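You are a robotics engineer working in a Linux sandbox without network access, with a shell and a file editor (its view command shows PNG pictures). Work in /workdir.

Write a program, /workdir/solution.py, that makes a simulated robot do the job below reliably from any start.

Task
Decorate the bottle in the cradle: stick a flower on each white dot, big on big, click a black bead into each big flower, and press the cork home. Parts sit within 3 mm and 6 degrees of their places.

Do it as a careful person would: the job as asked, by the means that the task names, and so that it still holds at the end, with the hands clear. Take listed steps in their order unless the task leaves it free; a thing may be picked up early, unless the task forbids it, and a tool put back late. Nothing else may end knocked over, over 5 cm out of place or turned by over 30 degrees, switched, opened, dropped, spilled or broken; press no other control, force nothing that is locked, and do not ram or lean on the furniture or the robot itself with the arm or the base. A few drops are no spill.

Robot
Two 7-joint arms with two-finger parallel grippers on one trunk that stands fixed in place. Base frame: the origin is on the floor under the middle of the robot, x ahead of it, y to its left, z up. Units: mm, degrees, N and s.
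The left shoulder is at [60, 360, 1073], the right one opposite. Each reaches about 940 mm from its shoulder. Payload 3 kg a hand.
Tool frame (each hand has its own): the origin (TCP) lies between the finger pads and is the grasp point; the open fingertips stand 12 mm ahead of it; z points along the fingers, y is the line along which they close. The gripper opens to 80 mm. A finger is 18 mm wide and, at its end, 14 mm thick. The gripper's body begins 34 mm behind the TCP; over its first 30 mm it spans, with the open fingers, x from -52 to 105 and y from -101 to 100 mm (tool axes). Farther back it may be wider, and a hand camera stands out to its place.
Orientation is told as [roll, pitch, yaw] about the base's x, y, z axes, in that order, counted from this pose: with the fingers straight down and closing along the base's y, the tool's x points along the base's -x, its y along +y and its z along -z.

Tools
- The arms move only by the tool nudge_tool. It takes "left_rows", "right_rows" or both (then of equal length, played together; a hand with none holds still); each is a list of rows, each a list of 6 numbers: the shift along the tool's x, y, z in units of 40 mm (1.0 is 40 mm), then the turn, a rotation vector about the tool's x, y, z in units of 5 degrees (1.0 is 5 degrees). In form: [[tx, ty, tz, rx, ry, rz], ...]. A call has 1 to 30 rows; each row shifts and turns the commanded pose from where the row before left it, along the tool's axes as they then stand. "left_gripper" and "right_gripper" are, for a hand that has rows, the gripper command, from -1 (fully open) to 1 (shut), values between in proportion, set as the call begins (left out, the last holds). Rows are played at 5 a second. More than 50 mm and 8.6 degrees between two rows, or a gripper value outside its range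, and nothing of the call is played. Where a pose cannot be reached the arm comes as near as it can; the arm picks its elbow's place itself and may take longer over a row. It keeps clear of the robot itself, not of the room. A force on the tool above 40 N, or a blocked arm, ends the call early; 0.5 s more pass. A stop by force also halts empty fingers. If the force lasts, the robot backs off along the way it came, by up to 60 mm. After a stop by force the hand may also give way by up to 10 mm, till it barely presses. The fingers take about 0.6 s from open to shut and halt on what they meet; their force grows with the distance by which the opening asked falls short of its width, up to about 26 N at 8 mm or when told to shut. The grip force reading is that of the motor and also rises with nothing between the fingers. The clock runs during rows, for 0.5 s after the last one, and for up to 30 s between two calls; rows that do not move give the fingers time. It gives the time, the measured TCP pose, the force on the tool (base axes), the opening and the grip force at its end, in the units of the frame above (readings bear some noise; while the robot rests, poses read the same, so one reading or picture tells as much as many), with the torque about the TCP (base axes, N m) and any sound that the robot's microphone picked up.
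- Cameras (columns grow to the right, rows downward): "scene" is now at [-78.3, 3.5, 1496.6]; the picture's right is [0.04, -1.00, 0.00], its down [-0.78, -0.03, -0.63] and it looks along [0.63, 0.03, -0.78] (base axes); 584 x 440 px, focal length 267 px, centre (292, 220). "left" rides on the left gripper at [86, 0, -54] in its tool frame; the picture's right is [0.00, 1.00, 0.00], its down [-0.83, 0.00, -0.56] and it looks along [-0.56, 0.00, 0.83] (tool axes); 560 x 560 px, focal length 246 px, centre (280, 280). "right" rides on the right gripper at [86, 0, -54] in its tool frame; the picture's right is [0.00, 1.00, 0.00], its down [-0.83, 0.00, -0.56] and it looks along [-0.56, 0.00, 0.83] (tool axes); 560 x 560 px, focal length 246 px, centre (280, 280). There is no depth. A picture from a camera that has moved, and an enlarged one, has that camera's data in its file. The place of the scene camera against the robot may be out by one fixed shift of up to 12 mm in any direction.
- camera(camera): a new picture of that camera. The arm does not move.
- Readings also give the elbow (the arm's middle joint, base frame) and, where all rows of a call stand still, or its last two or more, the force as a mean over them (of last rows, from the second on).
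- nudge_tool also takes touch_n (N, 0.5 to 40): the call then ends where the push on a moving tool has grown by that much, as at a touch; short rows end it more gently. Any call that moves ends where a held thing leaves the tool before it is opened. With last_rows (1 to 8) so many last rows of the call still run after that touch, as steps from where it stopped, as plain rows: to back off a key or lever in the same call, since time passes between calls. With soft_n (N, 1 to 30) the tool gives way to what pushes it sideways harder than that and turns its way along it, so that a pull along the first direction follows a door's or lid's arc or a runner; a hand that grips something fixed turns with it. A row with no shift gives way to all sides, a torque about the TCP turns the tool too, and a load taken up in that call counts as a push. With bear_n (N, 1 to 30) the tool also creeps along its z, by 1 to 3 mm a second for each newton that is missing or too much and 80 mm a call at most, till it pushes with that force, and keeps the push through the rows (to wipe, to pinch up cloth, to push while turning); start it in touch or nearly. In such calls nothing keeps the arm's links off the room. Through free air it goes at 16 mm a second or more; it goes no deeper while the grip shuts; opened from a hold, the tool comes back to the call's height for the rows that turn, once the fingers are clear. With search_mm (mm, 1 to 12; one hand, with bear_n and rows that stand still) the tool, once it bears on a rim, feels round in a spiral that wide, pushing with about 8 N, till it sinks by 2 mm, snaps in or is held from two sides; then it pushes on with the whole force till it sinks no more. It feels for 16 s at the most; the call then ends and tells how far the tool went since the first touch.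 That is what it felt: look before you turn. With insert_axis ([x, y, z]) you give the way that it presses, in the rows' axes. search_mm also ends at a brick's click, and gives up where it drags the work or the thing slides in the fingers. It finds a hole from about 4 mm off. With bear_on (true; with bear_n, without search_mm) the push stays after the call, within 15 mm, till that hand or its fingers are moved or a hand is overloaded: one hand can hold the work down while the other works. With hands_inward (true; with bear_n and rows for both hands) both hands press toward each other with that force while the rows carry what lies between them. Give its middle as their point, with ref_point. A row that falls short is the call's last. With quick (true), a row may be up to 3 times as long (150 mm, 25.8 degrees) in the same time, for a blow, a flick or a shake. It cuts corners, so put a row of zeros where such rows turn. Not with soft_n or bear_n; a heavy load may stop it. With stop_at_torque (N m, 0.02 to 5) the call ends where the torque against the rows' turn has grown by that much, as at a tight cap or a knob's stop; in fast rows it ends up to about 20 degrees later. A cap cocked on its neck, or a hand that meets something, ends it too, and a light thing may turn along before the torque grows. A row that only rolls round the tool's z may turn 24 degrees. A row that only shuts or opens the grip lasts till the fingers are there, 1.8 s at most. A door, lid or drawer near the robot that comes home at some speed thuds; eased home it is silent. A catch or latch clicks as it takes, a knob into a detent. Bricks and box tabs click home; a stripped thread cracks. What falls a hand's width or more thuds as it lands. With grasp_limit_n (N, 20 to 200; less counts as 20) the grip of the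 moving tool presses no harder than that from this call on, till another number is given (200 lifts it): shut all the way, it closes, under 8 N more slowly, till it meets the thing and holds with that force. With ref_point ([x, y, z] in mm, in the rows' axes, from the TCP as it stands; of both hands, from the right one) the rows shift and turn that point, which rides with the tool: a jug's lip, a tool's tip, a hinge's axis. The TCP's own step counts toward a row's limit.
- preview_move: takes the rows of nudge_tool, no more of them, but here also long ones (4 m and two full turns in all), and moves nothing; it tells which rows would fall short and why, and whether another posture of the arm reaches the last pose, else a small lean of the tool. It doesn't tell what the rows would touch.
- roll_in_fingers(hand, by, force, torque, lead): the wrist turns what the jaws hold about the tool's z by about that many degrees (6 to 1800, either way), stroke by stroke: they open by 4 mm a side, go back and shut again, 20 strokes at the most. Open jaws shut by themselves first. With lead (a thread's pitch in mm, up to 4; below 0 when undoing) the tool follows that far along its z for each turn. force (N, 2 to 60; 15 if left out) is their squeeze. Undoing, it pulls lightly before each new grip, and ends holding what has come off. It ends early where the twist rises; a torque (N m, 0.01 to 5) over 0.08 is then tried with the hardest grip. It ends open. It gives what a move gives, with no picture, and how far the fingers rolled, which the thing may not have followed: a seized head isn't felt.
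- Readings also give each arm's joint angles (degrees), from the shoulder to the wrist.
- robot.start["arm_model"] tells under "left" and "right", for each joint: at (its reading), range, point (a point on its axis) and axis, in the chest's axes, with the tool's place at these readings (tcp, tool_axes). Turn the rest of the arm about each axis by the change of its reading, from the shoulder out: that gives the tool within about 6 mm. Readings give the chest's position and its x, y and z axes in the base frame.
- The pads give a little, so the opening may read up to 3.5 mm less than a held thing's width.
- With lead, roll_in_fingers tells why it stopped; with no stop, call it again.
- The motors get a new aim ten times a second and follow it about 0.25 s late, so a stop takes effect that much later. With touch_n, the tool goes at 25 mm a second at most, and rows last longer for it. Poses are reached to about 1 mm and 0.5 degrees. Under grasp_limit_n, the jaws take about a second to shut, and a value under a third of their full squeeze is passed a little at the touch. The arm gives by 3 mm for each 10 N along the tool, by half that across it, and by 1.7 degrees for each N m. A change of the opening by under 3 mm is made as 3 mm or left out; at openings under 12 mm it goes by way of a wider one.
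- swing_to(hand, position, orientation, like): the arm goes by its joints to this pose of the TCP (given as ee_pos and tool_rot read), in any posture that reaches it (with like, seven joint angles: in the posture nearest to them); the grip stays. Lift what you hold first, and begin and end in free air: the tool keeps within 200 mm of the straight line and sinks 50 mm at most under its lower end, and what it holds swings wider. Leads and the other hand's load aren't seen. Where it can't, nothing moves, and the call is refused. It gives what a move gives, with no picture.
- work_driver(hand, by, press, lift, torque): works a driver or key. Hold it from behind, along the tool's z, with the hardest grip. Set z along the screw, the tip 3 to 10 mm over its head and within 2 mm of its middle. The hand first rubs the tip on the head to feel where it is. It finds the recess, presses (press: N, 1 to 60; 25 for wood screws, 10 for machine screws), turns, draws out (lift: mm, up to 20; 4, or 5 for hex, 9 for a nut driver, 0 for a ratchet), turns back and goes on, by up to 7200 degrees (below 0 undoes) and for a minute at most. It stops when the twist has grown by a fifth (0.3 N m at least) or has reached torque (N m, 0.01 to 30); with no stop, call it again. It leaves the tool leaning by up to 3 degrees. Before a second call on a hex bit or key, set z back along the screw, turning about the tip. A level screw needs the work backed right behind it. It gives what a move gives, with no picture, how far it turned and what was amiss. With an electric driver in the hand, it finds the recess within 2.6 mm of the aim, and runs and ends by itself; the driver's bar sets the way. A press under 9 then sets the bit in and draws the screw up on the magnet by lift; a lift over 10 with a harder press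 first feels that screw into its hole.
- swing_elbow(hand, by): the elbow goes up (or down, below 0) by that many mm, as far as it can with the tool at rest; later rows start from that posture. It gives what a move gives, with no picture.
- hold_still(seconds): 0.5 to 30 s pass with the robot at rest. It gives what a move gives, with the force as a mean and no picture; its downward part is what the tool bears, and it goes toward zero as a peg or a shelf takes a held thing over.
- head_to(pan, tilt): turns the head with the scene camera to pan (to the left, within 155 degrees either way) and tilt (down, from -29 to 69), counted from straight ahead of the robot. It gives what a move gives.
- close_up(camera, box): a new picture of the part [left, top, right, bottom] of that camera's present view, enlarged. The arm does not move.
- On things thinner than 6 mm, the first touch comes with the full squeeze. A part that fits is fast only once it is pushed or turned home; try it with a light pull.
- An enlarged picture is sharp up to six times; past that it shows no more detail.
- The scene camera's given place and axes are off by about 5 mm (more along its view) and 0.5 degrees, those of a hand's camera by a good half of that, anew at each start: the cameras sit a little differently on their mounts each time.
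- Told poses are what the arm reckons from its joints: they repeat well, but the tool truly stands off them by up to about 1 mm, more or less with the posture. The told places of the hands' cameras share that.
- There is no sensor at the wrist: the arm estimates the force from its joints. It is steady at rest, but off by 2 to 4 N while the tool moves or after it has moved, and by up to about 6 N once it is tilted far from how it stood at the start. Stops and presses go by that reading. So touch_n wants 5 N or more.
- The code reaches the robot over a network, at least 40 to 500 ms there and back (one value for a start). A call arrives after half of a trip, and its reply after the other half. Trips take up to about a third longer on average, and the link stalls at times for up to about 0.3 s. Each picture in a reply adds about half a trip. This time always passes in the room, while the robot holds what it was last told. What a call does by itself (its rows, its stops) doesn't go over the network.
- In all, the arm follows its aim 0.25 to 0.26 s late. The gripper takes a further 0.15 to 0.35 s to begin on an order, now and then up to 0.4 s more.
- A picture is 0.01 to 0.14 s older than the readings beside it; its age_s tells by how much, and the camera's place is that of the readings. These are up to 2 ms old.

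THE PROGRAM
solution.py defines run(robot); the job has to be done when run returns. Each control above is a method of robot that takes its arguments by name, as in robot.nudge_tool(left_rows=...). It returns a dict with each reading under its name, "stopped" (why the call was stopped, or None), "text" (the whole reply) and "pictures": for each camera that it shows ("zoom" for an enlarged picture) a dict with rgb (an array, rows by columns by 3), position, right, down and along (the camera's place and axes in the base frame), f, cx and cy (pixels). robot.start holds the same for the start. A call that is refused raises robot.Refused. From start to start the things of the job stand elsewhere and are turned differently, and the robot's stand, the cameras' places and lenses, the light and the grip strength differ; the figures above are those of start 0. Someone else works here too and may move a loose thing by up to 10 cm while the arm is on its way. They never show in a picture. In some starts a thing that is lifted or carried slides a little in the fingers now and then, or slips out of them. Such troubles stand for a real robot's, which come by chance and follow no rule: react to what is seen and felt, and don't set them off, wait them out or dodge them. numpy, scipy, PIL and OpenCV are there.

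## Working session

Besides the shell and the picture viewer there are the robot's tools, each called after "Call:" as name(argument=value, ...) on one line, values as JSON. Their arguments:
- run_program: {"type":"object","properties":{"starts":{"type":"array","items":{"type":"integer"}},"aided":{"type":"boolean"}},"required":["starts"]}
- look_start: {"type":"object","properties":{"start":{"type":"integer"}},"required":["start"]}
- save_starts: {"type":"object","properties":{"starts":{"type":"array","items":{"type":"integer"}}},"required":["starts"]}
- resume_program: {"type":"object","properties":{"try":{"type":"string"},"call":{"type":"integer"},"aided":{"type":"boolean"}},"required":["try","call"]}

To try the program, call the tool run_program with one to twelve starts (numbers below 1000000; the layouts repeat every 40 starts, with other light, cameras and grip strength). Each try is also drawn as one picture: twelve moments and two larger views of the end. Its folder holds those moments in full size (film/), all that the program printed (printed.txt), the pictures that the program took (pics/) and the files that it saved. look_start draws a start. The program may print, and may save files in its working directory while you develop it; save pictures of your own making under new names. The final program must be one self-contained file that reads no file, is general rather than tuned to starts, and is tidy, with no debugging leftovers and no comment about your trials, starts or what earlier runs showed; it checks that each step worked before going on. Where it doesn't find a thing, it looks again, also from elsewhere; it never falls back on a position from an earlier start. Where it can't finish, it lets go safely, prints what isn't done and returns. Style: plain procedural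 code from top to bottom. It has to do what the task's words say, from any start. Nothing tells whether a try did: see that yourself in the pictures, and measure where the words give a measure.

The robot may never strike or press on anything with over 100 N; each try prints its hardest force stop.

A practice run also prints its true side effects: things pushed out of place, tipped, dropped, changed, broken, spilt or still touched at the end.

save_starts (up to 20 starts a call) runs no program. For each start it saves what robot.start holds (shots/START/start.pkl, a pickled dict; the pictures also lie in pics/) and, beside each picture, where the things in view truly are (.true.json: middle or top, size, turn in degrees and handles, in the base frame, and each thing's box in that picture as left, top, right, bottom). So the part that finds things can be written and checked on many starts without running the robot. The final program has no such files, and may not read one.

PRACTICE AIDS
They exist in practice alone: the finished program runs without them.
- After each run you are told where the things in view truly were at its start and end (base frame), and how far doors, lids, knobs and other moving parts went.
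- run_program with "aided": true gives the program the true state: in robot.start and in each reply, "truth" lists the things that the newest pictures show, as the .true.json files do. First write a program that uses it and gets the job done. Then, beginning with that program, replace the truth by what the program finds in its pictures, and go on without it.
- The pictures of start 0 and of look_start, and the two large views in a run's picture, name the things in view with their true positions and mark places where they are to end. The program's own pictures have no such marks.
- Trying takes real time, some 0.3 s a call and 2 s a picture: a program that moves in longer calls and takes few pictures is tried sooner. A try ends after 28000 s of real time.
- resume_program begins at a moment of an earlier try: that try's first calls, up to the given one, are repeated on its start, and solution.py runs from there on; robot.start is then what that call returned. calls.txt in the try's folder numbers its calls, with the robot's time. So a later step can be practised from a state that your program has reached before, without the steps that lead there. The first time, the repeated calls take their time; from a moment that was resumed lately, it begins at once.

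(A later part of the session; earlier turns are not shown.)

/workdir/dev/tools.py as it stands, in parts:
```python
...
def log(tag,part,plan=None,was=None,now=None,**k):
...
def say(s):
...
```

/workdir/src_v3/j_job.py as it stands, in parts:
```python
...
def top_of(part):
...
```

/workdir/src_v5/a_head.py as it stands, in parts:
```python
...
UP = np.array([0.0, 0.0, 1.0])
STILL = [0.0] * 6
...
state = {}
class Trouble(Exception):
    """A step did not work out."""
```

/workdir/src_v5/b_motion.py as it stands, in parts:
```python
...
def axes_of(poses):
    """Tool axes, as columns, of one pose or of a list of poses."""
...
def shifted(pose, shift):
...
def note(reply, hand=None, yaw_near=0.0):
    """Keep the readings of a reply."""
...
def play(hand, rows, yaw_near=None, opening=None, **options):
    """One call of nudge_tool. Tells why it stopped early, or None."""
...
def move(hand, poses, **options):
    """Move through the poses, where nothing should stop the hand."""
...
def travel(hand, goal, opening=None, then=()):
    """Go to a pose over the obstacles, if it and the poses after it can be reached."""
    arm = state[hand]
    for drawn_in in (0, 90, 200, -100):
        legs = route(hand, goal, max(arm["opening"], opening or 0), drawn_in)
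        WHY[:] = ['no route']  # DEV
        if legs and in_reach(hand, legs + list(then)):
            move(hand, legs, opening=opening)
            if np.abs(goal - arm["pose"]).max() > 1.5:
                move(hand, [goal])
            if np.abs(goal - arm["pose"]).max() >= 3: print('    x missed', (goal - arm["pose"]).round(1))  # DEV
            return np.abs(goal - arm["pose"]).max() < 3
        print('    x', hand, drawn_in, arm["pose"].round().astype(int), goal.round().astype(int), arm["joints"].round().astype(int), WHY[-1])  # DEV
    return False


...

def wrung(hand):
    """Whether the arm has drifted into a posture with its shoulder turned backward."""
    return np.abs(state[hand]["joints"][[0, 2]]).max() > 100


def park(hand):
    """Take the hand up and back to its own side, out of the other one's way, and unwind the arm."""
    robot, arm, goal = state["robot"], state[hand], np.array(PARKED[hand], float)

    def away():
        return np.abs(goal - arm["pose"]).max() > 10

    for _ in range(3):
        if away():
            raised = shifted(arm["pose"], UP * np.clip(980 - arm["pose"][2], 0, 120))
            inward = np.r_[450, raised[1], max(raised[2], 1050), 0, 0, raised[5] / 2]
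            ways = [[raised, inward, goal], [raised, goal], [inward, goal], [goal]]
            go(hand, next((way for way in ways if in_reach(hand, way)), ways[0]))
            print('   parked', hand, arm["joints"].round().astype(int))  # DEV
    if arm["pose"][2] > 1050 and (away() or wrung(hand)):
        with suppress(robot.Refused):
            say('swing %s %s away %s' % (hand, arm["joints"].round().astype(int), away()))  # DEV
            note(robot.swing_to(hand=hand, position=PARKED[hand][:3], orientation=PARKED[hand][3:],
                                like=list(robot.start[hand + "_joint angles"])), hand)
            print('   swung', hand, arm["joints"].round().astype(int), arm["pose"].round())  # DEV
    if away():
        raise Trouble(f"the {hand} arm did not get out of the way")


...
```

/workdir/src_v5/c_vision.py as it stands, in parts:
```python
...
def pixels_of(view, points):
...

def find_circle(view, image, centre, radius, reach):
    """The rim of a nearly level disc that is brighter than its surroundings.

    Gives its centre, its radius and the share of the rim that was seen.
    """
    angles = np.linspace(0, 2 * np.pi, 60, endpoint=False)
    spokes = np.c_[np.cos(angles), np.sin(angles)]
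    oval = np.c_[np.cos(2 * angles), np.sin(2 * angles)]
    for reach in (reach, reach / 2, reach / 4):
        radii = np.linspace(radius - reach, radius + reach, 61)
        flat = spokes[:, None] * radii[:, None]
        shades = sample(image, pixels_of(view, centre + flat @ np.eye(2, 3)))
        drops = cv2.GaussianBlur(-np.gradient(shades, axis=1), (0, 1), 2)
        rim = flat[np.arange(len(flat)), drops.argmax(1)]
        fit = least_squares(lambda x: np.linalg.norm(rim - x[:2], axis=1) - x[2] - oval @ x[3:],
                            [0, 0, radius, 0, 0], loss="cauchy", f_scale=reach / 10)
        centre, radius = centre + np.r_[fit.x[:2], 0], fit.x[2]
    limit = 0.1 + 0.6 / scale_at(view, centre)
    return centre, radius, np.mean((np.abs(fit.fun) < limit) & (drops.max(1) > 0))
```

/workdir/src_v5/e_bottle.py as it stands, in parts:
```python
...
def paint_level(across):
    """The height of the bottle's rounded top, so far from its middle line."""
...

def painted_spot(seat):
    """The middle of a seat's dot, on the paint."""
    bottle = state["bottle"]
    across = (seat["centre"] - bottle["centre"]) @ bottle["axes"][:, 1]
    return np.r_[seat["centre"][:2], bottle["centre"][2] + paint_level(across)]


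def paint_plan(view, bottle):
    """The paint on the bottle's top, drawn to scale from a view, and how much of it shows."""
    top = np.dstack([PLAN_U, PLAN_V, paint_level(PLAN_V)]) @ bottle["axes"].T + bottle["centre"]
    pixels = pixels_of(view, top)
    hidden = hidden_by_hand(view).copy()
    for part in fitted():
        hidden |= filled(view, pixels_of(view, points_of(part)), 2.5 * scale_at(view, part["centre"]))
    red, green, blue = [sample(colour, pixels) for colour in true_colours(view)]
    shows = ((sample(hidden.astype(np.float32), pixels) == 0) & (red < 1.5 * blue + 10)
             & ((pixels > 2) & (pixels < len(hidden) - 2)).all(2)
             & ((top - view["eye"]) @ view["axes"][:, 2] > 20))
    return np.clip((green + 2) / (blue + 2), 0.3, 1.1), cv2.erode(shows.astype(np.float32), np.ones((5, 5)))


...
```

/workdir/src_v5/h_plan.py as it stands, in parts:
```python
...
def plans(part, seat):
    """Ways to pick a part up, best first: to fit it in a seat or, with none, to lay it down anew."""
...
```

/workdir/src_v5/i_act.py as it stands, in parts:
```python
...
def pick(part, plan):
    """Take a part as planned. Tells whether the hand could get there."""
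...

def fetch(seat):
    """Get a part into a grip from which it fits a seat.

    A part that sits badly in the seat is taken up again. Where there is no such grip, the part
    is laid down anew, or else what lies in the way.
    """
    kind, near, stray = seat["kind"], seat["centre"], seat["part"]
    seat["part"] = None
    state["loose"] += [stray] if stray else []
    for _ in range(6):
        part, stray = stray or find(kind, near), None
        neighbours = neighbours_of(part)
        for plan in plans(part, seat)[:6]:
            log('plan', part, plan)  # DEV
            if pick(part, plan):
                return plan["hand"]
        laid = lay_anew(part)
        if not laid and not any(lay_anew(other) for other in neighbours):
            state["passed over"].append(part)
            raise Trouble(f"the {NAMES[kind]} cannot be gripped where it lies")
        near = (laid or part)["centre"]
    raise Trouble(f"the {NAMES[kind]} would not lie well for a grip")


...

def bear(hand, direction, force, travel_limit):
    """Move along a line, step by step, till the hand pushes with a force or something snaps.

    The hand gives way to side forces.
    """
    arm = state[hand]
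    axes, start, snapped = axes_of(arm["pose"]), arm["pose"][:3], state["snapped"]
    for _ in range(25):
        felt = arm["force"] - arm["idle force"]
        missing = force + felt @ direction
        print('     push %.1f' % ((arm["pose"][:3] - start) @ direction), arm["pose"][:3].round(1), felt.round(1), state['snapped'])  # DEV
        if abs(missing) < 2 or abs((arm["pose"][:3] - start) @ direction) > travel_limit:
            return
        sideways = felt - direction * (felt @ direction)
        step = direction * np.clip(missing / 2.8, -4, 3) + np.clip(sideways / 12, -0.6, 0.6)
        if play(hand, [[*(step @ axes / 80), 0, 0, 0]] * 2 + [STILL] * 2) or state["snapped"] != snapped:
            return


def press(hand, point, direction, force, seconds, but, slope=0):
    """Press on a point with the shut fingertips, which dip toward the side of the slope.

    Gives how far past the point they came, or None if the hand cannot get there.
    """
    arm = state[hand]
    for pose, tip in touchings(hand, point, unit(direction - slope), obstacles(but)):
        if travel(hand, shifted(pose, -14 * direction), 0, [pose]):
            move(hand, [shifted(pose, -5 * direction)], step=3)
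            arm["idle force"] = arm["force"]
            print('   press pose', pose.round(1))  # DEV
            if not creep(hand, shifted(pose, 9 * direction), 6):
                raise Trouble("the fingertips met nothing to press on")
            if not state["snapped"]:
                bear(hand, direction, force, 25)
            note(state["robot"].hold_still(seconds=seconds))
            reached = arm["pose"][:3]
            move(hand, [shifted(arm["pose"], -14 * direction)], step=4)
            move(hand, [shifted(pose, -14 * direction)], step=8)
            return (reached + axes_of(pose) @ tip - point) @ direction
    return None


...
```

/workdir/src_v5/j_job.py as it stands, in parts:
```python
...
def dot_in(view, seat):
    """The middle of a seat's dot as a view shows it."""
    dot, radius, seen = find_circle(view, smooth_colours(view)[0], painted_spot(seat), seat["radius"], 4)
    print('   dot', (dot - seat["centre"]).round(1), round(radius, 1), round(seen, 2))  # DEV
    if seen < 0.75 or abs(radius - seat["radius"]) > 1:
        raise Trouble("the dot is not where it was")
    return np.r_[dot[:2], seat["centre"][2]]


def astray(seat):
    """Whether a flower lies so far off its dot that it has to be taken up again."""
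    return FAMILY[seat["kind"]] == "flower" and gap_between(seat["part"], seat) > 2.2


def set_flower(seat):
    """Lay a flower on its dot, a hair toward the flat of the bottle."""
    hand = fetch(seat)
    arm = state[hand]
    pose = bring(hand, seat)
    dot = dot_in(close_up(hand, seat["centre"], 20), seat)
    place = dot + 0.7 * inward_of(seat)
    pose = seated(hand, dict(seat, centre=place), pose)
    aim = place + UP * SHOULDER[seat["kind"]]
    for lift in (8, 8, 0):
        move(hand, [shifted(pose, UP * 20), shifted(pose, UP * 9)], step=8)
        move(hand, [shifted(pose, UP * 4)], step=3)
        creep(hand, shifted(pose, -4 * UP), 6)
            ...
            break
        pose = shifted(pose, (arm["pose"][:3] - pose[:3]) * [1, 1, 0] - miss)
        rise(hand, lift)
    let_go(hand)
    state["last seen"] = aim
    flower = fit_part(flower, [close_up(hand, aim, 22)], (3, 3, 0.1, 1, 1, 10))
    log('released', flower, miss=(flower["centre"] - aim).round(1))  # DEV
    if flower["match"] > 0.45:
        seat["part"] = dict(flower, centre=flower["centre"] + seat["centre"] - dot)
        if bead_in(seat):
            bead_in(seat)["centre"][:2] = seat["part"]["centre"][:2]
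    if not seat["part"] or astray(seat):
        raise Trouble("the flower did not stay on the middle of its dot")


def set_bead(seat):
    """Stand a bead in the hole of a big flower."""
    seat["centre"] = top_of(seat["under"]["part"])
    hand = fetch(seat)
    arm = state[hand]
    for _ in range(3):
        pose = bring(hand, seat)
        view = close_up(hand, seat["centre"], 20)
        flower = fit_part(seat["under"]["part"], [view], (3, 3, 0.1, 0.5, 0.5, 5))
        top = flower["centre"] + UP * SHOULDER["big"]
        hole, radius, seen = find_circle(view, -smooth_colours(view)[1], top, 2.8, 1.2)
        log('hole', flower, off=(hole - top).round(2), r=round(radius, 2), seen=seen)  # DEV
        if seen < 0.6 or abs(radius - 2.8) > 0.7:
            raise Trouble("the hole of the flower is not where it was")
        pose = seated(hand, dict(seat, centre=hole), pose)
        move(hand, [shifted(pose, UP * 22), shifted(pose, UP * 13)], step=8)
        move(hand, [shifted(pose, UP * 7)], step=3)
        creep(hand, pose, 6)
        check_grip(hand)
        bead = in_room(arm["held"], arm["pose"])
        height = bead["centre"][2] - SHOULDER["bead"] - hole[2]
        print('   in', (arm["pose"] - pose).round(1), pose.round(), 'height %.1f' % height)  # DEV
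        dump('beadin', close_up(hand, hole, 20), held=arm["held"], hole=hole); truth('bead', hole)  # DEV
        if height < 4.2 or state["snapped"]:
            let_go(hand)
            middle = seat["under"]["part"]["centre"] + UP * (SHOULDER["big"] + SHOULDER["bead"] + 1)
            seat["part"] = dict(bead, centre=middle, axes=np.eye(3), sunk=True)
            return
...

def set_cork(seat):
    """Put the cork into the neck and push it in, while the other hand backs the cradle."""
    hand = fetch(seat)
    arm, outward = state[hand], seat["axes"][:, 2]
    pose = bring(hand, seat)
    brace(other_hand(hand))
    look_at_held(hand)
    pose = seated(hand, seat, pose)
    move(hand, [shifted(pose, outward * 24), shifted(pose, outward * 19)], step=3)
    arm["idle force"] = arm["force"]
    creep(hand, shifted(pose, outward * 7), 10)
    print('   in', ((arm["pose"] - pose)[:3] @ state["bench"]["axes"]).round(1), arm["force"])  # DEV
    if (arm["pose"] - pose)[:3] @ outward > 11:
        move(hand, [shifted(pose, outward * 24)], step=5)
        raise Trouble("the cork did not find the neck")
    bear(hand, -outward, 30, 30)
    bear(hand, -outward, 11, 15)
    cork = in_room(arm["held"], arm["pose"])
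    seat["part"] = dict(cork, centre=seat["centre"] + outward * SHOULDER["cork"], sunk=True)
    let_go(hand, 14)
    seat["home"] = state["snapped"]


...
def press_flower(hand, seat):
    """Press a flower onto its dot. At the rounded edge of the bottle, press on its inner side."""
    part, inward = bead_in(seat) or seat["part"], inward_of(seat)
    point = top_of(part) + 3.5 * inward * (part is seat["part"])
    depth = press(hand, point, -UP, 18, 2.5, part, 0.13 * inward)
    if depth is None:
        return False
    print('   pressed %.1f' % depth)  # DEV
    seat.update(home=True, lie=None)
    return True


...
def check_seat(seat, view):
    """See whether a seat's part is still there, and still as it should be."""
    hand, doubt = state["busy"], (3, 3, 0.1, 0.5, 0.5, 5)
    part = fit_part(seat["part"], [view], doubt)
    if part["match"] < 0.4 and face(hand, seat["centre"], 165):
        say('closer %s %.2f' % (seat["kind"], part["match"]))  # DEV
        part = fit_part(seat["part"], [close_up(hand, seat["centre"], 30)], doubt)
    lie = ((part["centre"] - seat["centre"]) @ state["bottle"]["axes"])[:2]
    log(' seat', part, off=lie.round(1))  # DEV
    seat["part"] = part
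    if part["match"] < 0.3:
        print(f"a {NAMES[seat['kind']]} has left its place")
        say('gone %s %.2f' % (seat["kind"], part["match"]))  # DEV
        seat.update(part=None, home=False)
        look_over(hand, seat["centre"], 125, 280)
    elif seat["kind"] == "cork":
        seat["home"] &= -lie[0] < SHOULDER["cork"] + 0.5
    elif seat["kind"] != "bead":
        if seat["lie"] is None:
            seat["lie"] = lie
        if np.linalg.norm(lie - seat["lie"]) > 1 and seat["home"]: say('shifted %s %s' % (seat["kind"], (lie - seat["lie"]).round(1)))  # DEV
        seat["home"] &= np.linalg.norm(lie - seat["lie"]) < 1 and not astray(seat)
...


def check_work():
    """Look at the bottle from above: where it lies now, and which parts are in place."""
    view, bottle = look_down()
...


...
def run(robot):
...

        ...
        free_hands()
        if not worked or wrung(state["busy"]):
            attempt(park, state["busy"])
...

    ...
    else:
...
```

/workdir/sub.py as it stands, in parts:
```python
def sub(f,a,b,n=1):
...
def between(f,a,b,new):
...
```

```bash
cd /workdir; cat >> /tmp/e1.py <<'E'
sub(B,'for drawn_in in (0, 90, 200, -100):','for drawn_in in (None, 0, 90, 200, -100):')
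sub(B,'move(hand, legs, opening=opening)','move(hand, legs, step=20 if arm["held"] else 40, opening=opening)')
sub(B,'''def wrung(hand):
    """Whether the arm has drifted into a posture with its shoulder turned backward."""
    return np.abs(state[hand]["joints"][[0, 2]]).max() > 100
''','''def shoulder_twist(hand):
    """How far the arm has drifted toward a posture with its shoulder turned backward."""
    return np.abs(state[hand]["joints"][[0, 2]]).max()
''')
sub(B,'(away() or wrung(hand))','(away() or shoulder_twist(hand) > 35)')
sub(B,"            say('swing %s %s away %s' % (hand, arm[\"joints\"].round().astype(int), away()))  # DEV\n","            (say if away() or shoulder_twist(hand) > 90 else print)('swing %s %s away %s' % (hand, arm[\"joints\"].round().astype(int), away()))  # DEV\n")
J='src/j_job.py'
sub(J,'wrung(state["busy"])','shoulder_twist(state["busy"]) > 100')
# circles on the curved paint
C='src/c_vision.py'
sub(C,'''def find_circle(view, image, centre, radius, reach):
    """The rim of a nearly level disc that is brighter than its surroundings.
''','''def find_circle(view, image, centre, radius, reach, surface=np.asarray):
    """The rim of a disc, level or laid on a surface, that is brighter than its surroundings.
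''')
sub(C,'pixels_of(view, centre + flat @ np.eye(2, 3))','pixels_of(view, surface(centre + flat @ np.eye(2, 3)))')
E_='src/e_bottle.py'
between(E_,'def painted_spot','def paint_plan','''def on_paint(points):
    """The places on the bottle's top that lie under or over these points."""
    bottle = state["bottle"]
    across = ((points - bottle["centre"]) @ bottle["axes"][:, 1]).clip(-45, 45)
    return points * [1, 1, 0] + np.multiply.outer(bottle["centre"][2] + paint_level(across), UP)


''')
sub(J,'painted_spot(seat), seat["radius"], 4)','seat["centre"], seat["radius"], 4, on_paint)')
# retrace the press
I='src/i_act.py'
between(I,'def bear(','def press(','''def bear(hand, direction, force, travel_limit):
    """Move along a line, step by step, till the hand pushes with a force or something snaps.

    The hand gives way to side forces. Gives the whole shift that it was told to make.
    """
    arm, told = state[hand], np.zeros(3)
    axes, start, snapped = axes_of(arm["pose"]), arm["pose"][:3], state["snapped"]
    for _ in range(25):
        felt = arm["force"] - arm["idle force"]
        missing = force + felt @ direction
        print('     push %.1f' % ((arm["pose"][:3] - start) @ direction), arm["pose"][:3].round(1), felt.round(1), state['snapped'])  # DEV
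        if abs(missing) < 2 or abs((arm["pose"][:3] - start) @ direction) > travel_limit:
            break
        sideways = felt - direction * (felt @ direction)
        step = direction * np.clip(missing / 2.8, -4, 3) + np.clip(sideways / 12, -0.6, 0.6)
        told += step
        if play(hand, [[*(step @ axes / 80), 0, 0, 0]] * 2 + [STILL] * 2) or state["snapped"] != snapped:
            break
    return told


''')
between(I,'            if not state["snapped"]:\n                bear','            move(hand, [shifted(pose, -14 * direction)], step=8)','''            told = np.zeros(3) if state["snapped"] else bear(hand, direction, force, 25)
            note(state["robot"].hold_still(seconds=seconds))
            reached = arm["pose"][:3]
            # Easing off along the way it came keeps the fingertips from dragging the part.
            eased = shifted(arm["pose"], -told)
            move(hand, [eased, shifted(eased, -9 * direction)], step=3)
''')
# a flower that slid under the press is pressed again
sub(J,'    seat.update(home=True, lie=None)\n','    seat["home"] = True\n')
sub(J,'''        seat["part"] = dict(flower, centre=flower["centre"] + seat["centre"] - dot)
''','''        seat["part"] = dict(flower, centre=flower["centre"] + seat["centre"] - dot)
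        seat["lie"] = lie_in(seat)
''')
sub(J,'def astray(seat):','''def lie_in(seat):
    """How far a seat's part lies off the seat's middle, along and across the bottle."""
    return ((seat["part"]["centre"] - seat["centre"]) @ state["bottle"]["axes"])[:2]


def astray(seat):''')
between(J,'    lie = ((part["centre"] - seat["centre"])','    if part["match"] < 0.3:','''    seat["part"] = part
    lie = lie_in(seat)
    log(' seat', part, off=lie.round(1))  # DEV
''')
between(J,'    elif seat["kind"] != "bead":\n','def check_work','''    elif seat["kind"] != "bead" and (astray(seat) or np.linalg.norm(lie - seat["lie"]) > 1):
        # A flower that has slid is no longer stuck.
        say('%s %s %s by %s' % ('off' if astray(seat) else 'shifted', seat["kind"], lie.round(1), (lie - seat["lie"]).round(1)))  # DEV
        seat.update(home=False, lie=lie)


''')
# beads by way of another flower
sub(I,'''def fetch(seat):
    """Get a part into a grip from which it fits a seat.

    A part that sits badly in the seat is taken up again. Where there is no such grip, the part
    is laid down anew, or else what lies in the way.
    """''','''def fetch(seat, stands=()):
    """Get a part into a grip from which it fits a seat, or else a stand. Gives hand and place.

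    A part that sits badly in the seat is taken up again. Where there is no such grip, the part
    is laid down anew, or else what lies in the way.
    """''')
sub(I,'''        for plan in plans(part, seat)[:6]:
            log('plan', part, plan)  # DEV
            if pick(part, plan):
                return plan["hand"]
''','''        for place in [seat, *stands]:
            for plan in plans(part, place)[:6]:
                log('plan' if place is seat else 'via', part, plan)  # DEV
                if pick(part, plan):
                    return plan["hand"], place
''')
sub(J,'''    hand = fetch(seat)
    arm = state[hand]
    pose = bring''','''    hand, _ = fetch(seat)
    arm = state[hand]
    pose = bring''')
sub(J,'''    hand = fetch(seat)
    arm, outward''','''    hand, _ = fetch(seat)
    arm, outward''')
sub(J,'''def set_bead(seat):
    """Stand a bead in the hole of a big flower."""
    seat["centre"] = top_of(seat["under"]["part"])
    hand = fetch(seat)
''','''def stand_bead(hand, seat):
    """Stand the held bead in the hole of a big flower."""
''')
sub(J,'def set_cork(seat):','''def set_bead(seat):
    """Get a bead into the hole of a big flower.

    Where no grip on a lying bead gets there, the bead is first stood in another flower and then
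    taken from above.
    """
    free = [other for other in state["seats"]
            if "under" in other and other["under"]["home"] and not other["part"]]
    for other in free:
        other["centre"] = top_of(other["under"]["part"])
    hand, place = fetch(seat, [other for other in free if other is not seat])
    stand_bead(hand, place)
    if place is not seat:
        if state["snapped"]:
            raise Trouble("the bead snapped into another flower")
        seat["part"], place["part"] = place["part"], None
        stand_bead(*fetch(seat))


def set_cork(seat):''')
E
PYTHONPATH=/workdir python3 /tmp/e1.py; ./mk.sh ex23; cat dev/ex23.py dev/full.py; grep -n "lie" src/j_job.py
```

```text
real_run=run
def run(robot):
    spy(robot); quiet()
    real_run(robot)
    say('HOME %s tries %s real %d'%(''.join(str(int(s['home'])) for s in state['seats']),[s['tries'] for s in state['seats']],time.time()-T0))
    final_truth()
    attempt(tilt_test)
real_run=run
def run(robot):
    spy(robot); quiet()
    real_run(robot)
    say('HOME %s tries %s real %d'%(''.join(str(int(s['home'])) for s in state['seats']),[s['tries'] for s in state['seats']],time.time()-T0))
    final_truth()
19:def lie_in(seat):
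20:    """How far a seat's part lies off the seat's middle, along and across the bottle."""
25:    """Whether a flower lies so far off its dot that it has to be taken up again."""
53:            raise Trouble("the flower does not lie flat on its dot")
64:        seat["lie"] = lie_in(seat)
213:    lie = lie_in(seat)
214:    log(' seat', part, off=lie.round(1))  # DEV
221:        seat["home"] &= -lie[0] < SHOULDER["cork"] + 0.5
222:    elif seat["kind"] != "bead" and (astray(seat) or np.linalg.norm(lie - seat["lie"]) > 1):
224:        say('%s %s %s by %s' % ('off' if astray(seat) else 'shifted', seat["kind"], lie.round(1), (lie - seat["lie"]).round(1)))  # DEV
225:        seat.update(home=False, lie=lie)
229:    """Look at the bottle from above: where it lies now, and which parts are in place."""
297:        seat.update(part=None, home=False, lie=None, tries=0, tried=[])
```

Call:
run_program(starts=[16,39,2,5,7,12], aided=true)

```text
start 16: the program ran to its end; ended at 1124 s after 663 calls; force stops 0; side effects: none; picture: runs/044_start16/film.png
truly, at the start (base frame, mm): big resin flower middle [634.0, -209.0, 774.0], turned -173.0 degrees; big resin flower middle [730.0, -384.0, 769.0], turned 70.0 degrees; big resin flower middle [633.0, -86.0, 773.0], turned -62.0 degrees; small resin flower middle [805.0, -441.0, 764.0], turned -180.0 degrees; small resin flower middle [677.0, -182.0, 773.0], turned 55.0 degrees; small resin flower middle [621.0, -270.0, 773.0], turned -138.0 degrees; centre bead middle [678.0, 204.0, 775.0], turned -69.0 degrees; centre bead middle [792.0, 195.0, 775.0], turned -110.0 degrees; centre bead middle [618.0, -175.0, 775.0], turned -99.0 degrees; bottle cork middle [754.0, 176.0, 785.0], turned -180.0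 degrees; stem-painted bottle middle [750.0, -43.0, 791.0], turned 0.0 degrees; flower project board middle [720.0, -70.0, 776.0], turned -90.0 degrees; test card middle [920.0, 160.0, 760.0], turned -85.0 degrees
truly, at the end (base frame, mm): big resin flower middle [773.0, -32.0, 818.0], turned -156.0 degrees; big resin flower middle [741.0, -66.0, 818.0], turned -112.0 degrees; big resin flower middle [728.0, -18.0, 818.0], turned -108.0 degrees; small resin flower middle [757.0, -112.0, 818.0], turned -151.0 degrees; small resin flower middle [778.0, -80.0, 818.0], turned 154.0 degrees; small resin flower middle [724.0, -100.0, 818.0], turned -134.0 degrees; centre bead middle [728.0, -18.0, 825.0], turned 180.0 degrees; centre bead middle [741.0, -66.0, 825.0], turned 171.0 degrees; centre bead middle [773.0, -32.0, 825.0], turned 171.0 degrees; bottle cork middle [750.0, 71.0, 791.0], turned 180.0 degrees; stem-painted bottle middle [750.0, -33.0, 791.0], turned 0.0 degrees; flower project board middle [721.0, -81.0, 776.0], turned -90.0 degrees; test card middle [920.0, 160.0, 760.0], turned -85.0 degrees; banding wheel plate middle [1070.0, -40.0, 809.0], turned to -0.0 degrees (shut 0.0, open 180.0); banding wheel middle [1070.0, -40.0, 777.0], turned -90.0 degrees; money plant middle [961.0, -256.0, 842.0], turned -90.0 degrees
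truly, parts that move: banding wheel plate turns from 0 (shut) to 180 (open) degrees: -0 at the start, -0 to -0 on the way, -0 at the end; fan vanes turns from 0 (shut) to 180 (open) degrees: 0 at the start, 0 to 0 on the way, 0 at the end; fan speed dial turns from 0 (shut) to 120 (open) degrees: 0 at the start, 0 to 0 on the way, 0 at the end

start 39: the program ran to its end; ended at 1578 s after 902 calls; force stops 0; side effects: none; picture: runs/044_start39/film.png
truly, at the start (base frame, mm): big resin flower middle [651.0, -57.0, 773.0], turned -110.0 degrees; big resin flower middle [715.0, -176.0, 773.0], turned -173.0 degrees; big resin flower middle [646.0, -130.0, 772.0], turned 74.0 degrees; small resin flower middle [815.0, -261.0, 775.0], turned -79.0 degrees; small resin flower middle [699.0, -115.0, 773.0], turned 67.0 degrees; small resin flower middle [691.0, -297.0, 774.0], turned 145.0 degrees; centre bead middle [761.0, 135.0, 775.0], turned -132.0 degrees; centre bead middle [707.0, -55.0, 775.0], turned -142.0 degrees; centre bead middle [719.0, 171.0, 775.0], turned 151.0 degrees; bottle cork middle [804.0, 126.0, 785.0], turned -180.0 degrees; flower project board middle [770.0, -120.0, 776.0], turned -90.0 degrees; stem-painted bottle middle [800.0, -93.0, 791.0], turned 0.0 degrees
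truly, at the end (base frame, mm): big resin flower middle [827.0, -99.0, 817.0], turned 102.0 degrees; big resin flower middle [783.0, -86.0, 817.0], turned 126.0 degrees; big resin flower middle [796.0, -134.0, 817.0], turned -39.0 degrees; small resin flower middle [831.0, -148.0, 817.0], turned -13.0 degrees; small resin flower middle [778.0, -169.0, 817.0], turned 120.0 degrees; small resin flower middle [813.0, -179.0, 817.0], turned 31.0 degrees; centre bead middle [796.0, -134.0, 825.0], turned 124.0 degrees; centre bead middle [827.0, -99.0, 825.0], turned -82.0 degrees; centre bead middle [783.0, -86.0, 825.0], turned -135.0 degrees; bottle cork middle [804.0, 3.0, 791.0], turned 180.0 degrees
truly, parts that move: banding wheel plate turns from 0 (shut) to 180 (open) degrees: -0 at the start, -0 to -0 on the way, -0 at the end; fan vanes turns from 0 (shut) to 180 (open) degrees: 0 at the start, 0 to 0 on the way, 0 at the end; fan speed dial turns from 0 (shut) to 120 (open) degrees: 0 at the start, 0 to 0 on the way, 0 at the end

start 2: the program ran to its end; ended at 1292 s after 816 calls; force stops 0; side effects: none; picture: runs/044_start2/film.png
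truly, at the start (base frame, mm): big resin flower middle [616.0, -177.0, 764.0], turned 68.0 degrees; big resin flower middle [642.0, -117.0, 773.0], turned 29.0 degrees; big resin flower middle [456.0, 134.0, 773.0], turned 21.0 degrees; small resin flower middle [521.0, 243.0, 773.0], turned 128.0 degrees; small resin flower middle [500.0, 36.0, 775.0], turned -102.0 degrees; small resin flower middle [521.0, 158.0, 773.0], turned -58.0 degrees; centre bead middle [469.0, 222.0, 775.0], turned -15.0 degrees; centre bead middle [522.0, 360.0, 775.0], turned -28.0 degrees; centre bead middle [506.0, 82.0, 775.0], turned -15.0 degrees; bottle cork middle [604.0, 426.0, 785.0], turned -180.0 degrees; money plant middle [811.0, -6.0, 842.0], turned -90.0 degrees; plant jar middle [796.0, 8.0, 804.0], turned -90.0 degrees; flowered bottle middle [845.0, -137.0, 782.0], turned 15.0 degrees; red paint pot middle [866.0, -48.0, 781.0], turned 45.0 degrees; magenta paint pot middle [867.0, -21.0, 781.0], turned 40.0 degrees; leaf green paint pot middle [893.0, -48.0, 781.0], turned -15.0 degrees
truly, at the end (base frame, mm): big resin flower middle [593.0, 157.0, 818.0], turned 138.0 degrees; big resin flower middle [622.0, 187.0, 818.0], turned 54.0 degrees; big resin flower middle [579.0, 204.0, 818.0], turned 18.0 degrees; small resin flower middle [574.0, 120.0, 818.0], turned -174.0 degrees; small resin flower middle [609.0, 109.0, 818.0], turned -74.0 degrees; small resin flower middle [627.0, 141.0, 818.0], turned -55.0 degrees; centre bead middle [622.0, 187.0, 825.0], turned 91.0 degrees; centre bead middle [579.0, 204.0, 825.0], turned -160.0 degrees; centre bead middle [593.0, 157.0, 825.0], turned 141.0 degrees; bottle cork middle [602.0, 292.0, 791.0], turned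 179.0 degrees; stem-painted bottle middle [601.0, 187.0, 791.0], turned -1.0 degrees; flower project board middle [571.0, 160.0, 776.0], turned -90.0 degrees; test card middle [770.0, 410.0, 760.0], turned -85.0 degrees; banding wheel plate middle [920.0, 210.0, 809.0], turned to -0.0 degrees (shut 0.0, open 180.0); banding wheel middle [920.0, 210.0, 777.0], turned -90.0 degrees; money plant middle [811.0, -6.0, 842.0], turned -90.0 degrees
truly, parts that move: banding wheel plate turns from 0 (shut) to 180 (open) degrees: -0 at the start, -0 to -0 on the way, -0 at the end; fan vanes turns from 0 (shut) to 180 (open) degrees: 0 at the start, 0 to 0 on the way, 0 at the end; fan speed dial turns from 0 (shut) to 120 (open) degrees: 0 at the start, 0 to 0 on the way, 0 at the end

start 5: the program ran to its end; ended at 1097 s after 737 calls; force stops 0; side effects: none; picture: runs/044_start5/film.png
truly, at the start (base frame, mm): big resin flower middle [559.0, -146.0, 773.0], turned 116.0 degrees; big resin flower middle [923.0, -355.0, 764.0], turned 59.0 degrees; big resin flower middle [658.0, -287.0, 773.0], turned -154.0 degrees; small resin flower middle [873.0, -211.0, 773.0], turned 164.0 degrees; small resin flower middle [746.0, -182.0, 775.0], turned 59.0 degrees; small resin flower middle [687.0, -202.0, 773.0], turned 31.0 degrees; centre bead middle [568.0, -190.0, 775.0], turned 87.0 degrees; centre bead middle [420.0, -95.0, 766.0], turned 26.0 degrees; centre bead middle [473.0, -147.0, 766.0], turned -46.0 degrees; bottle cork middle [479.0, 92.0, 785.0], turned -135.0 degrees; fan vanes middle [786.0, 333.0, 959.0], turned to 0.0 degrees (shut 0.0, open 180.0); test card middle [608.0, 198.0, 760.0], turned -40.0 degrees;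 fan middle [759.0, 377.0, 909.0], turned 31.0 degrees; banding wheel plate middle [856.0, 163.0, 809.0], turned to -0.0 degrees (shut 0.0, open 180.0); fan speed dial middle [792.0, 323.0, 807.0], turned to 0.0 degrees (shut 0.0, open 120.0); stem-painted bottle middle [631.0, -65.0, 791.0], turned 45.0 degrees
truly, at the end (base frame, mm): big resin flower middle [617.0, -78.0, 818.0], turned 114.0 degrees; big resin flower middle [658.0, -99.0, 818.0], turned 18.0 degrees; big resin flower middle [656.0, -56.0, 818.0], turned -162.0 degrees; small resin flower middle [702.0, -123.0, 818.0], turned -162.0 degrees; small resin flower middle [694.0, -86.0, 818.0], turned 77.0 degrees; small resin flower middle [669.0, -137.0, 818.0], turned 54.0 degrees; centre bead middle [656.0, -56.0, 825.0], turned 70.0 degrees; centre bead middle [617.0, -78.0, 825.0], turned -128.0 degrees; centre bead middle [658.0, -99.0, 825.0], turned -111.0 degrees; bottle cork middle [568.0, 2.0, 791.0], turned -135.0 degrees; stem-painted bottle middle [642.0, -72.0, 791.0], turned 45.0 degrees; flower project board middle [649.0, -124.0, 776.0], turned -45.0 degrees; test card middle [608.0, 198.0, 760.0], turned -40.0 degrees; banding wheel plate middle [856.0, 163.0, 809.0], turned to -0.0 degrees (shut 0.0, open 180.0); money plant middle [931.0, -68.0, 842.0], turned -45.0 degrees; banding wheel middle [856.0, 163.0, 777.0], turned -45.0 degrees
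truly, parts that move: fan vanes turns from 0 (shut) to 180 (open) degrees: 0 at the start, 0 to 0 on the way, 0 at the end; banding wheel plate turns from 0 (shut) to 180 (open) degrees: -0 at the start, -0 to -0 on the way, -0 at the end; fan speed dial turns from 0 (shut) to 120 (open) degrees: 0 at the start, 0 to 0 on the way, 0 at the end; ink pad lid turns from 0 (shut) to 150 (open) degrees: -0 at the start, -0 to -0 on the way, -0 at the end

start 7: the program ran to its end; ended at 1234 s after 846 calls; force stops 0; side effects: none; picture: runs/044_start7/film.png
truly, at the start (base frame, mm): big resin flower middle [465.0, -189.0, 773.0], turned 104.0 degrees; big resin flower middle [434.0, -86.0, 764.0], turned 150.0 degrees; big resin flower middle [495.0, -369.0, 764.0], turned 119.0 degrees; small resin flower middle [581.0, -196.0, 775.0], turned -100.0 degrees; small resin flower middle [516.0, -13.0, 773.0], turned -46.0 degrees; small resin flower middle [434.0, -24.0, 764.0], turned 104.0 degrees; centre bead middle [541.0, 253.0, 775.0], turned -139.0 degrees; centre bead middle [541.0, 151.0, 775.0], turned -158.0 degrees; centre bead middle [654.0, 240.0, 775.0], turned -117.0 degrees; bottle cork middle [604.0, 226.0, 785.0], turned -180.0 degrees; money plant middle [811.0, -206.0, 842.0], turned -90.0 degrees; plant jar middle [796.0, -193.0, 804.0], turned -90.0 degrees; stem-painted bottle middle [600.0, 7.0, 791.0], turned 0.0 degrees; red paint pot middle [866.0, -248.0, 781.0], turned 45.0 degrees; flowered bottle middle [845.0, -337.0, 782.0], turned 15.0 degrees; magenta paint pot middle [867.0, -221.0, 781.0], turned 40.0 degrees
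truly, at the end (base frame, mm): big resin flower middle [623.0, -5.0, 817.0], turned 101.0 degrees; big resin flower middle [580.0, 9.0, 817.0], turned 143.0 degrees; big resin flower middle [594.0, -36.0, 817.0], turned 144.0 degrees; small resin flower middle [576.0, -72.0, 817.0], turned -103.0 degrees; small resin flower middle [625.0, -219.0, 775.0], turned 74.0 degrees; small resin flower middle [609.0, -83.0, 818.0], turned 101.0 degrees; centre bead middle [580.0, 9.0, 825.0], turned 155.0 degrees; centre bead middle [623.0, -5.0, 825.0], turned 94.0 degrees; centre bead middle [594.0, -36.0, 825.0], turned -178.0 degrees; bottle cork middle [603.0, 100.0, 791.0], turned 179.0 degrees; stem-painted bottle middle [602.0, -5.0, 791.0], turned -1.0 degrees; flower project board middle [571.0, -35.0, 776.0], turned -90.0 degrees; test card middle [770.0, 210.0, 760.0], turned -85.0 degrees; banding wheel plate middle [920.0, 10.0, 809.0], turned to -0.0 degrees (shut 0.0, open 180.0); banding wheel middle [920.0, 10.0, 777.0], turned -90.0 degrees; money plant middle [811.0, -206.0, 842.0], turned -90.0 degrees
truly, parts that move: banding wheel plate turns from 0 (shut) to 180 (open) degrees: -0 at the start, -0 to -0 on the way, -0 at the end; fan vanes turns from 0 (shut) to 180 (open) degrees: 0 at the start, 0 to 0 on the way, 0 at the end; fan speed dial turns from 0 (shut) to 120 (open) degrees: 0 at the start, 0 to 0 on the way, 0 at the end

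start 12: the program ran to its end; ended at 1013 s after 710 calls; force stops 0; side effects: none; picture: runs/044_start12/film.png
truly, at the start (base frame, mm): big resin flower middle [735.0, -210.0, 775.0], turned 160.0 degrees; big resin flower middle [689.0, -270.0, 771.0], turned -162.0 degrees; big resin flower middle [661.0, -222.0, 773.0], turned 121.0 degrees; small resin flower middle [670.0, -167.0, 773.0], turned -15.0 degrees; small resin flower middle [865.0, -346.0, 764.0], turned 77.0 degrees; small resin flower middle [781.0, -303.0, 774.0], turned -16.0 degrees; centre bead middle [483.0, 86.0, 775.0], turned -130.0 degrees; centre bead middle [558.0, 167.0, 775.0], turned -155.0 degrees; centre bead middle [582.0, -98.0, 775.0], turned -172.0 degrees; bottle cork middle [515.0, 128.0, 785.0], turned -134.0 degrees; fan vanes middle [821.0, 368.0, 959.0], turned to 0.0 degrees (shut 0.0, open 180.0); test card middle [643.0, 234.0, 760.0], turned -40.0 degrees; stem-painted bottle middle [666.0, -30.0, 791.0], turned 45.0 degrees; flower project board middle [665.0, -70.0, 776.0], turned -45.0 degrees; banding wheel plate middle [891.0, 198.0, 809.0], turned to -0.0 degrees (shut 0.0, open 180.0); fan middle [794.0, 413.0, 909.0], turned 31.0 degrees
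truly, at the end (base frame, mm): big resin flower middle [691.0, -22.0, 818.0], turned -145.0 degrees; big resin flower middle [691.0, -66.0, 818.0], turned -67.0 degrees; big resin flower middle [649.0, -42.0, 818.0], turned 119.0 degrees; small resin flower middle [729.0, -52.0, 818.0], turned 72.0 degrees; small resin flower middle [736.0, -88.0, 818.0], turned 71.0 degrees; small resin flower middle [704.0, -104.0, 818.0], turned 10.0 degrees; centre bead middle [691.0, -66.0, 825.0], turned -168.0 degrees; centre bead middle [649.0, -42.0, 825.0], turned -128.0 degrees; centre bead middle [691.0, -22.0, 825.0], turned 151.0 degrees; bottle cork middle [601.0, 36.0, 791.0], turned -135.0 degrees; stem-painted bottle middle [675.0, -38.0, 791.0], turned 45.0 degrees; flower project board middle [678.0, -82.0, 776.0], turned -45.0 degrees; test card middle [643.0, 234.0, 760.0], turned -40.0 degrees; banding wheel plate middle [891.0, 198.0, 809.0], turned to -0.0 degrees (shut 0.0, open 180.0); banding wheel middle [891.0, 198.0, 777.0], turned -45.0 degrees; money plant middle [967.0, -32.0, 842.0], turned -45.0 degrees
truly, parts that move: fan vanes turns from 0 (shut) to 180 (open) degrees: 0 at the start, 0 to 0 on the way, 0 at the end; banding wheel plate turns from 0 (shut) to 180 (open) degrees: -0 at the start, -0 to -0 on the way, -0 at the end; ink pad lid turns from 0 (shut) to 150 (open) degrees: -0 at the start, -0 to -0 on the way, -0 at the end; fan speed dial turns from 0 (shut) to 120 (open) degrees: 0 at the start, 0 to 0 on the way, 0 at the end
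```

```bash
cd /workdir; for d in runs/044_*; do echo $d; grep -v "^  \|^Trace\|^Refused" $d/out.txt | cut -c1-330; done
```

```text
runs/044_start12
shifted small [1.4 1.4] by [0.9 1.1]
off small [1.6 1.5] by [0.2 0.1]
shifted small [ 1.3 -0.2] by [ 0.5 -0.9]
HOME 1111111111 tries [1, 1, 1, 3, 2, 1, 1, 1, 1, 1] real 1086
FINAL bi 0.4 z26 t0, bi 1.4 z26 t0, bi 1.2 z26 t0, sm 1.9 z26 t0, sm 1.3 z27 t0, sm 0.7 z26 t0, be 1.4 z34 t0, be 1.2 z34 t0, be 0.4 z34 t0, cork [-104.7   -0.     0. ] t90 y180
TILT None None [57, 57, 57, 57, 57, 57, 33] big v23 HELD, big v-8 HELD, big v-21 HELD, small v29 HELD, small v8 HELD, small v-26 HELD
runs/044_start16
shifted small [0.2 1.4] by [0.2 1.4]
shifted small [1.  0.5] by [ 1.  -0.6]
HOME 1111111111 tries [1, 1, 1, 2, 2, 1, 1, 1, 1, 1] real 1123
FINAL bi 0.4 z26 t0, bi 1.5 z27 t0, bi 1.1 z27 t0, sm 1.2 z26 t0, sm 0.9 z26 t0, sm 0.5 z26 t0, be 1.1 z34 t0, be 1.5 z34 t0, be 0.4 z34 t0, cork [-104.    -0.2    0. ] t90 y180
TILT None None [44, 44, 44, 44, 44, 44, 46] big v23 HELD, big v-9 HELD, big v-22 HELD, small v8 HELD, small v28 HELD, small v-26 HELD
runs/044_start2
off big [-1. -2.] by [-0.8 -0. ]
off big [-0.4 -2.2] by [-0.5 -0.8]
! fill: the flower did not stay on the middle of its dot
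off small [-1.   2.9] by [0.2 0.8]
shifted small [1.4 0.1] by [ 1.2 -0.4]
shifted small [0.5 1.5] by [0.7 1. ]
swing left [ 116   58 -151  151   25   84  -50] away False
shifted small [-0.2 -0.6] by [-1.5 -0.4]
shifted small [0.  0.4] by [0.2 1. ]
HOME 1111111111 tries [1, 1, 1, 3, 3, 2, 1, 1, 1, 1] real 1351
FINAL bi 0.9 z26 t0, bi 2.6 z26 t0, bi 1.7 z26 t0, sm 1.4 z26 t0, sm 0.6 z26 t0, sm 0.5 z26 t0, be 2.6 z34 t0, be 1.7 z34 t0, be 0.9 z34 t0, cork [-104.    0.    0.] t90 y180
TILT None None [62, 62, 62, 62, 62, 62, 28] big v-8 HELD, big v21 HELD, big v-22 HELD, small v-26 HELD, small v9 HELD, small v27 HELD
runs/044_start39
off small [2.1 1. ] by [ 1.3 -0.4]
shifted small [2.  0.6] by [ 1.5 -0.5]
! fill: the stem of the bead did not find the hole
shifted small [0.3 1.8] by [0.7 0.8]
! fill: the bead is no longer where it was
shifted big [1.4 0.1] by [ 1. -0.]
HOME 1111111111 tries [1, 1, 2, 1, 3, 2, 3, 1, 1, 1] real 1642
FINAL bi 1.7 z26 t0, bi 0.9 z26 t0, bi 1.3 z26 t0, sm 0.5 z26 t0, sm 1.4 z26 t0, sm 1.3 z26 t0, be 1.3 z34 t0, be 1.7 z34 t0, be 0.9 z34 t0, cork [-104.    0.    0.] t90 y180
! tilt_test: it found no way there; nothing moved
runs/044_start5
shifted small [0.2 1.2] by [0.  1.6]
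shifted big [-0.9 -0.8] by [-0.7 -0.8]
shifted big [-0.1  0.1] by [-0.8 -0.9]
! fill: the cork did not find the neck
swing right [-129   82  136  147  -46  106   28] away False
HOME 1111111111 tries [1, 1, 1, 2, 1, 1, 1, 1, 1, 3] real 1141
FINAL bi 0.4 z26 t0, bi 0.8 z26 t0, bi 1.3 z26 t0, sm 1.9 z26 t0, sm 1.0 z26 t0, sm 1.6 z26 t0, be 1.3 z34 t0, be 0.4 z34 t0, be 0.8 z34 t0, cork [-103.9    0.7    0. ] t90 y180
TILT None None [55, 55, 55, 55, 55, 55, 35] big v-21 HELD, big v-7 HELD, big v23 HELD, small v7 HELD, small v28 HELD, small v-25 HELD
runs/044_start7
off big [-0.4  2.5] by [-0.4  1.2]
shifted small [1.5 0.6] by [1.2 1. ]
off small [2.2 0.8] by [0.7 0.2]
shifted small [1.3 0.4] by [0.8 0.8]
off small [2.  1.3] by [0.6 0.9]
shifted small [1.6 0.6] by [ 1.  -0.1]
shifted small [-1.6 -1.5] by [-1.7 -0.1]
off small [-1.7 -1.5] by [-0.1  0. ]
HOME 1111111111 tries [1, 1, 1, 7, 2, 1, 1, 1, 1, 1] real 1323
FINAL bi 2.4 z26 t0, bi 0.5 z26 t0, bi 0.9 z26 t0, sm 0.8 z26 t0, sm 0.9 z26 t0, sm 1.8 z27 t0, be 0.5 z34 t0, be 2.4 z34 t0, be 0.9 z34 t0, cork [-104.    0.    0.] t90 y180
TILT None None [60, 60, 60, 60, 180, 60, 30] big v21 HELD, big v-22 HELD, big v-8 HELD, small v-25 HELD, small v28 fell, small v7 HELD
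```

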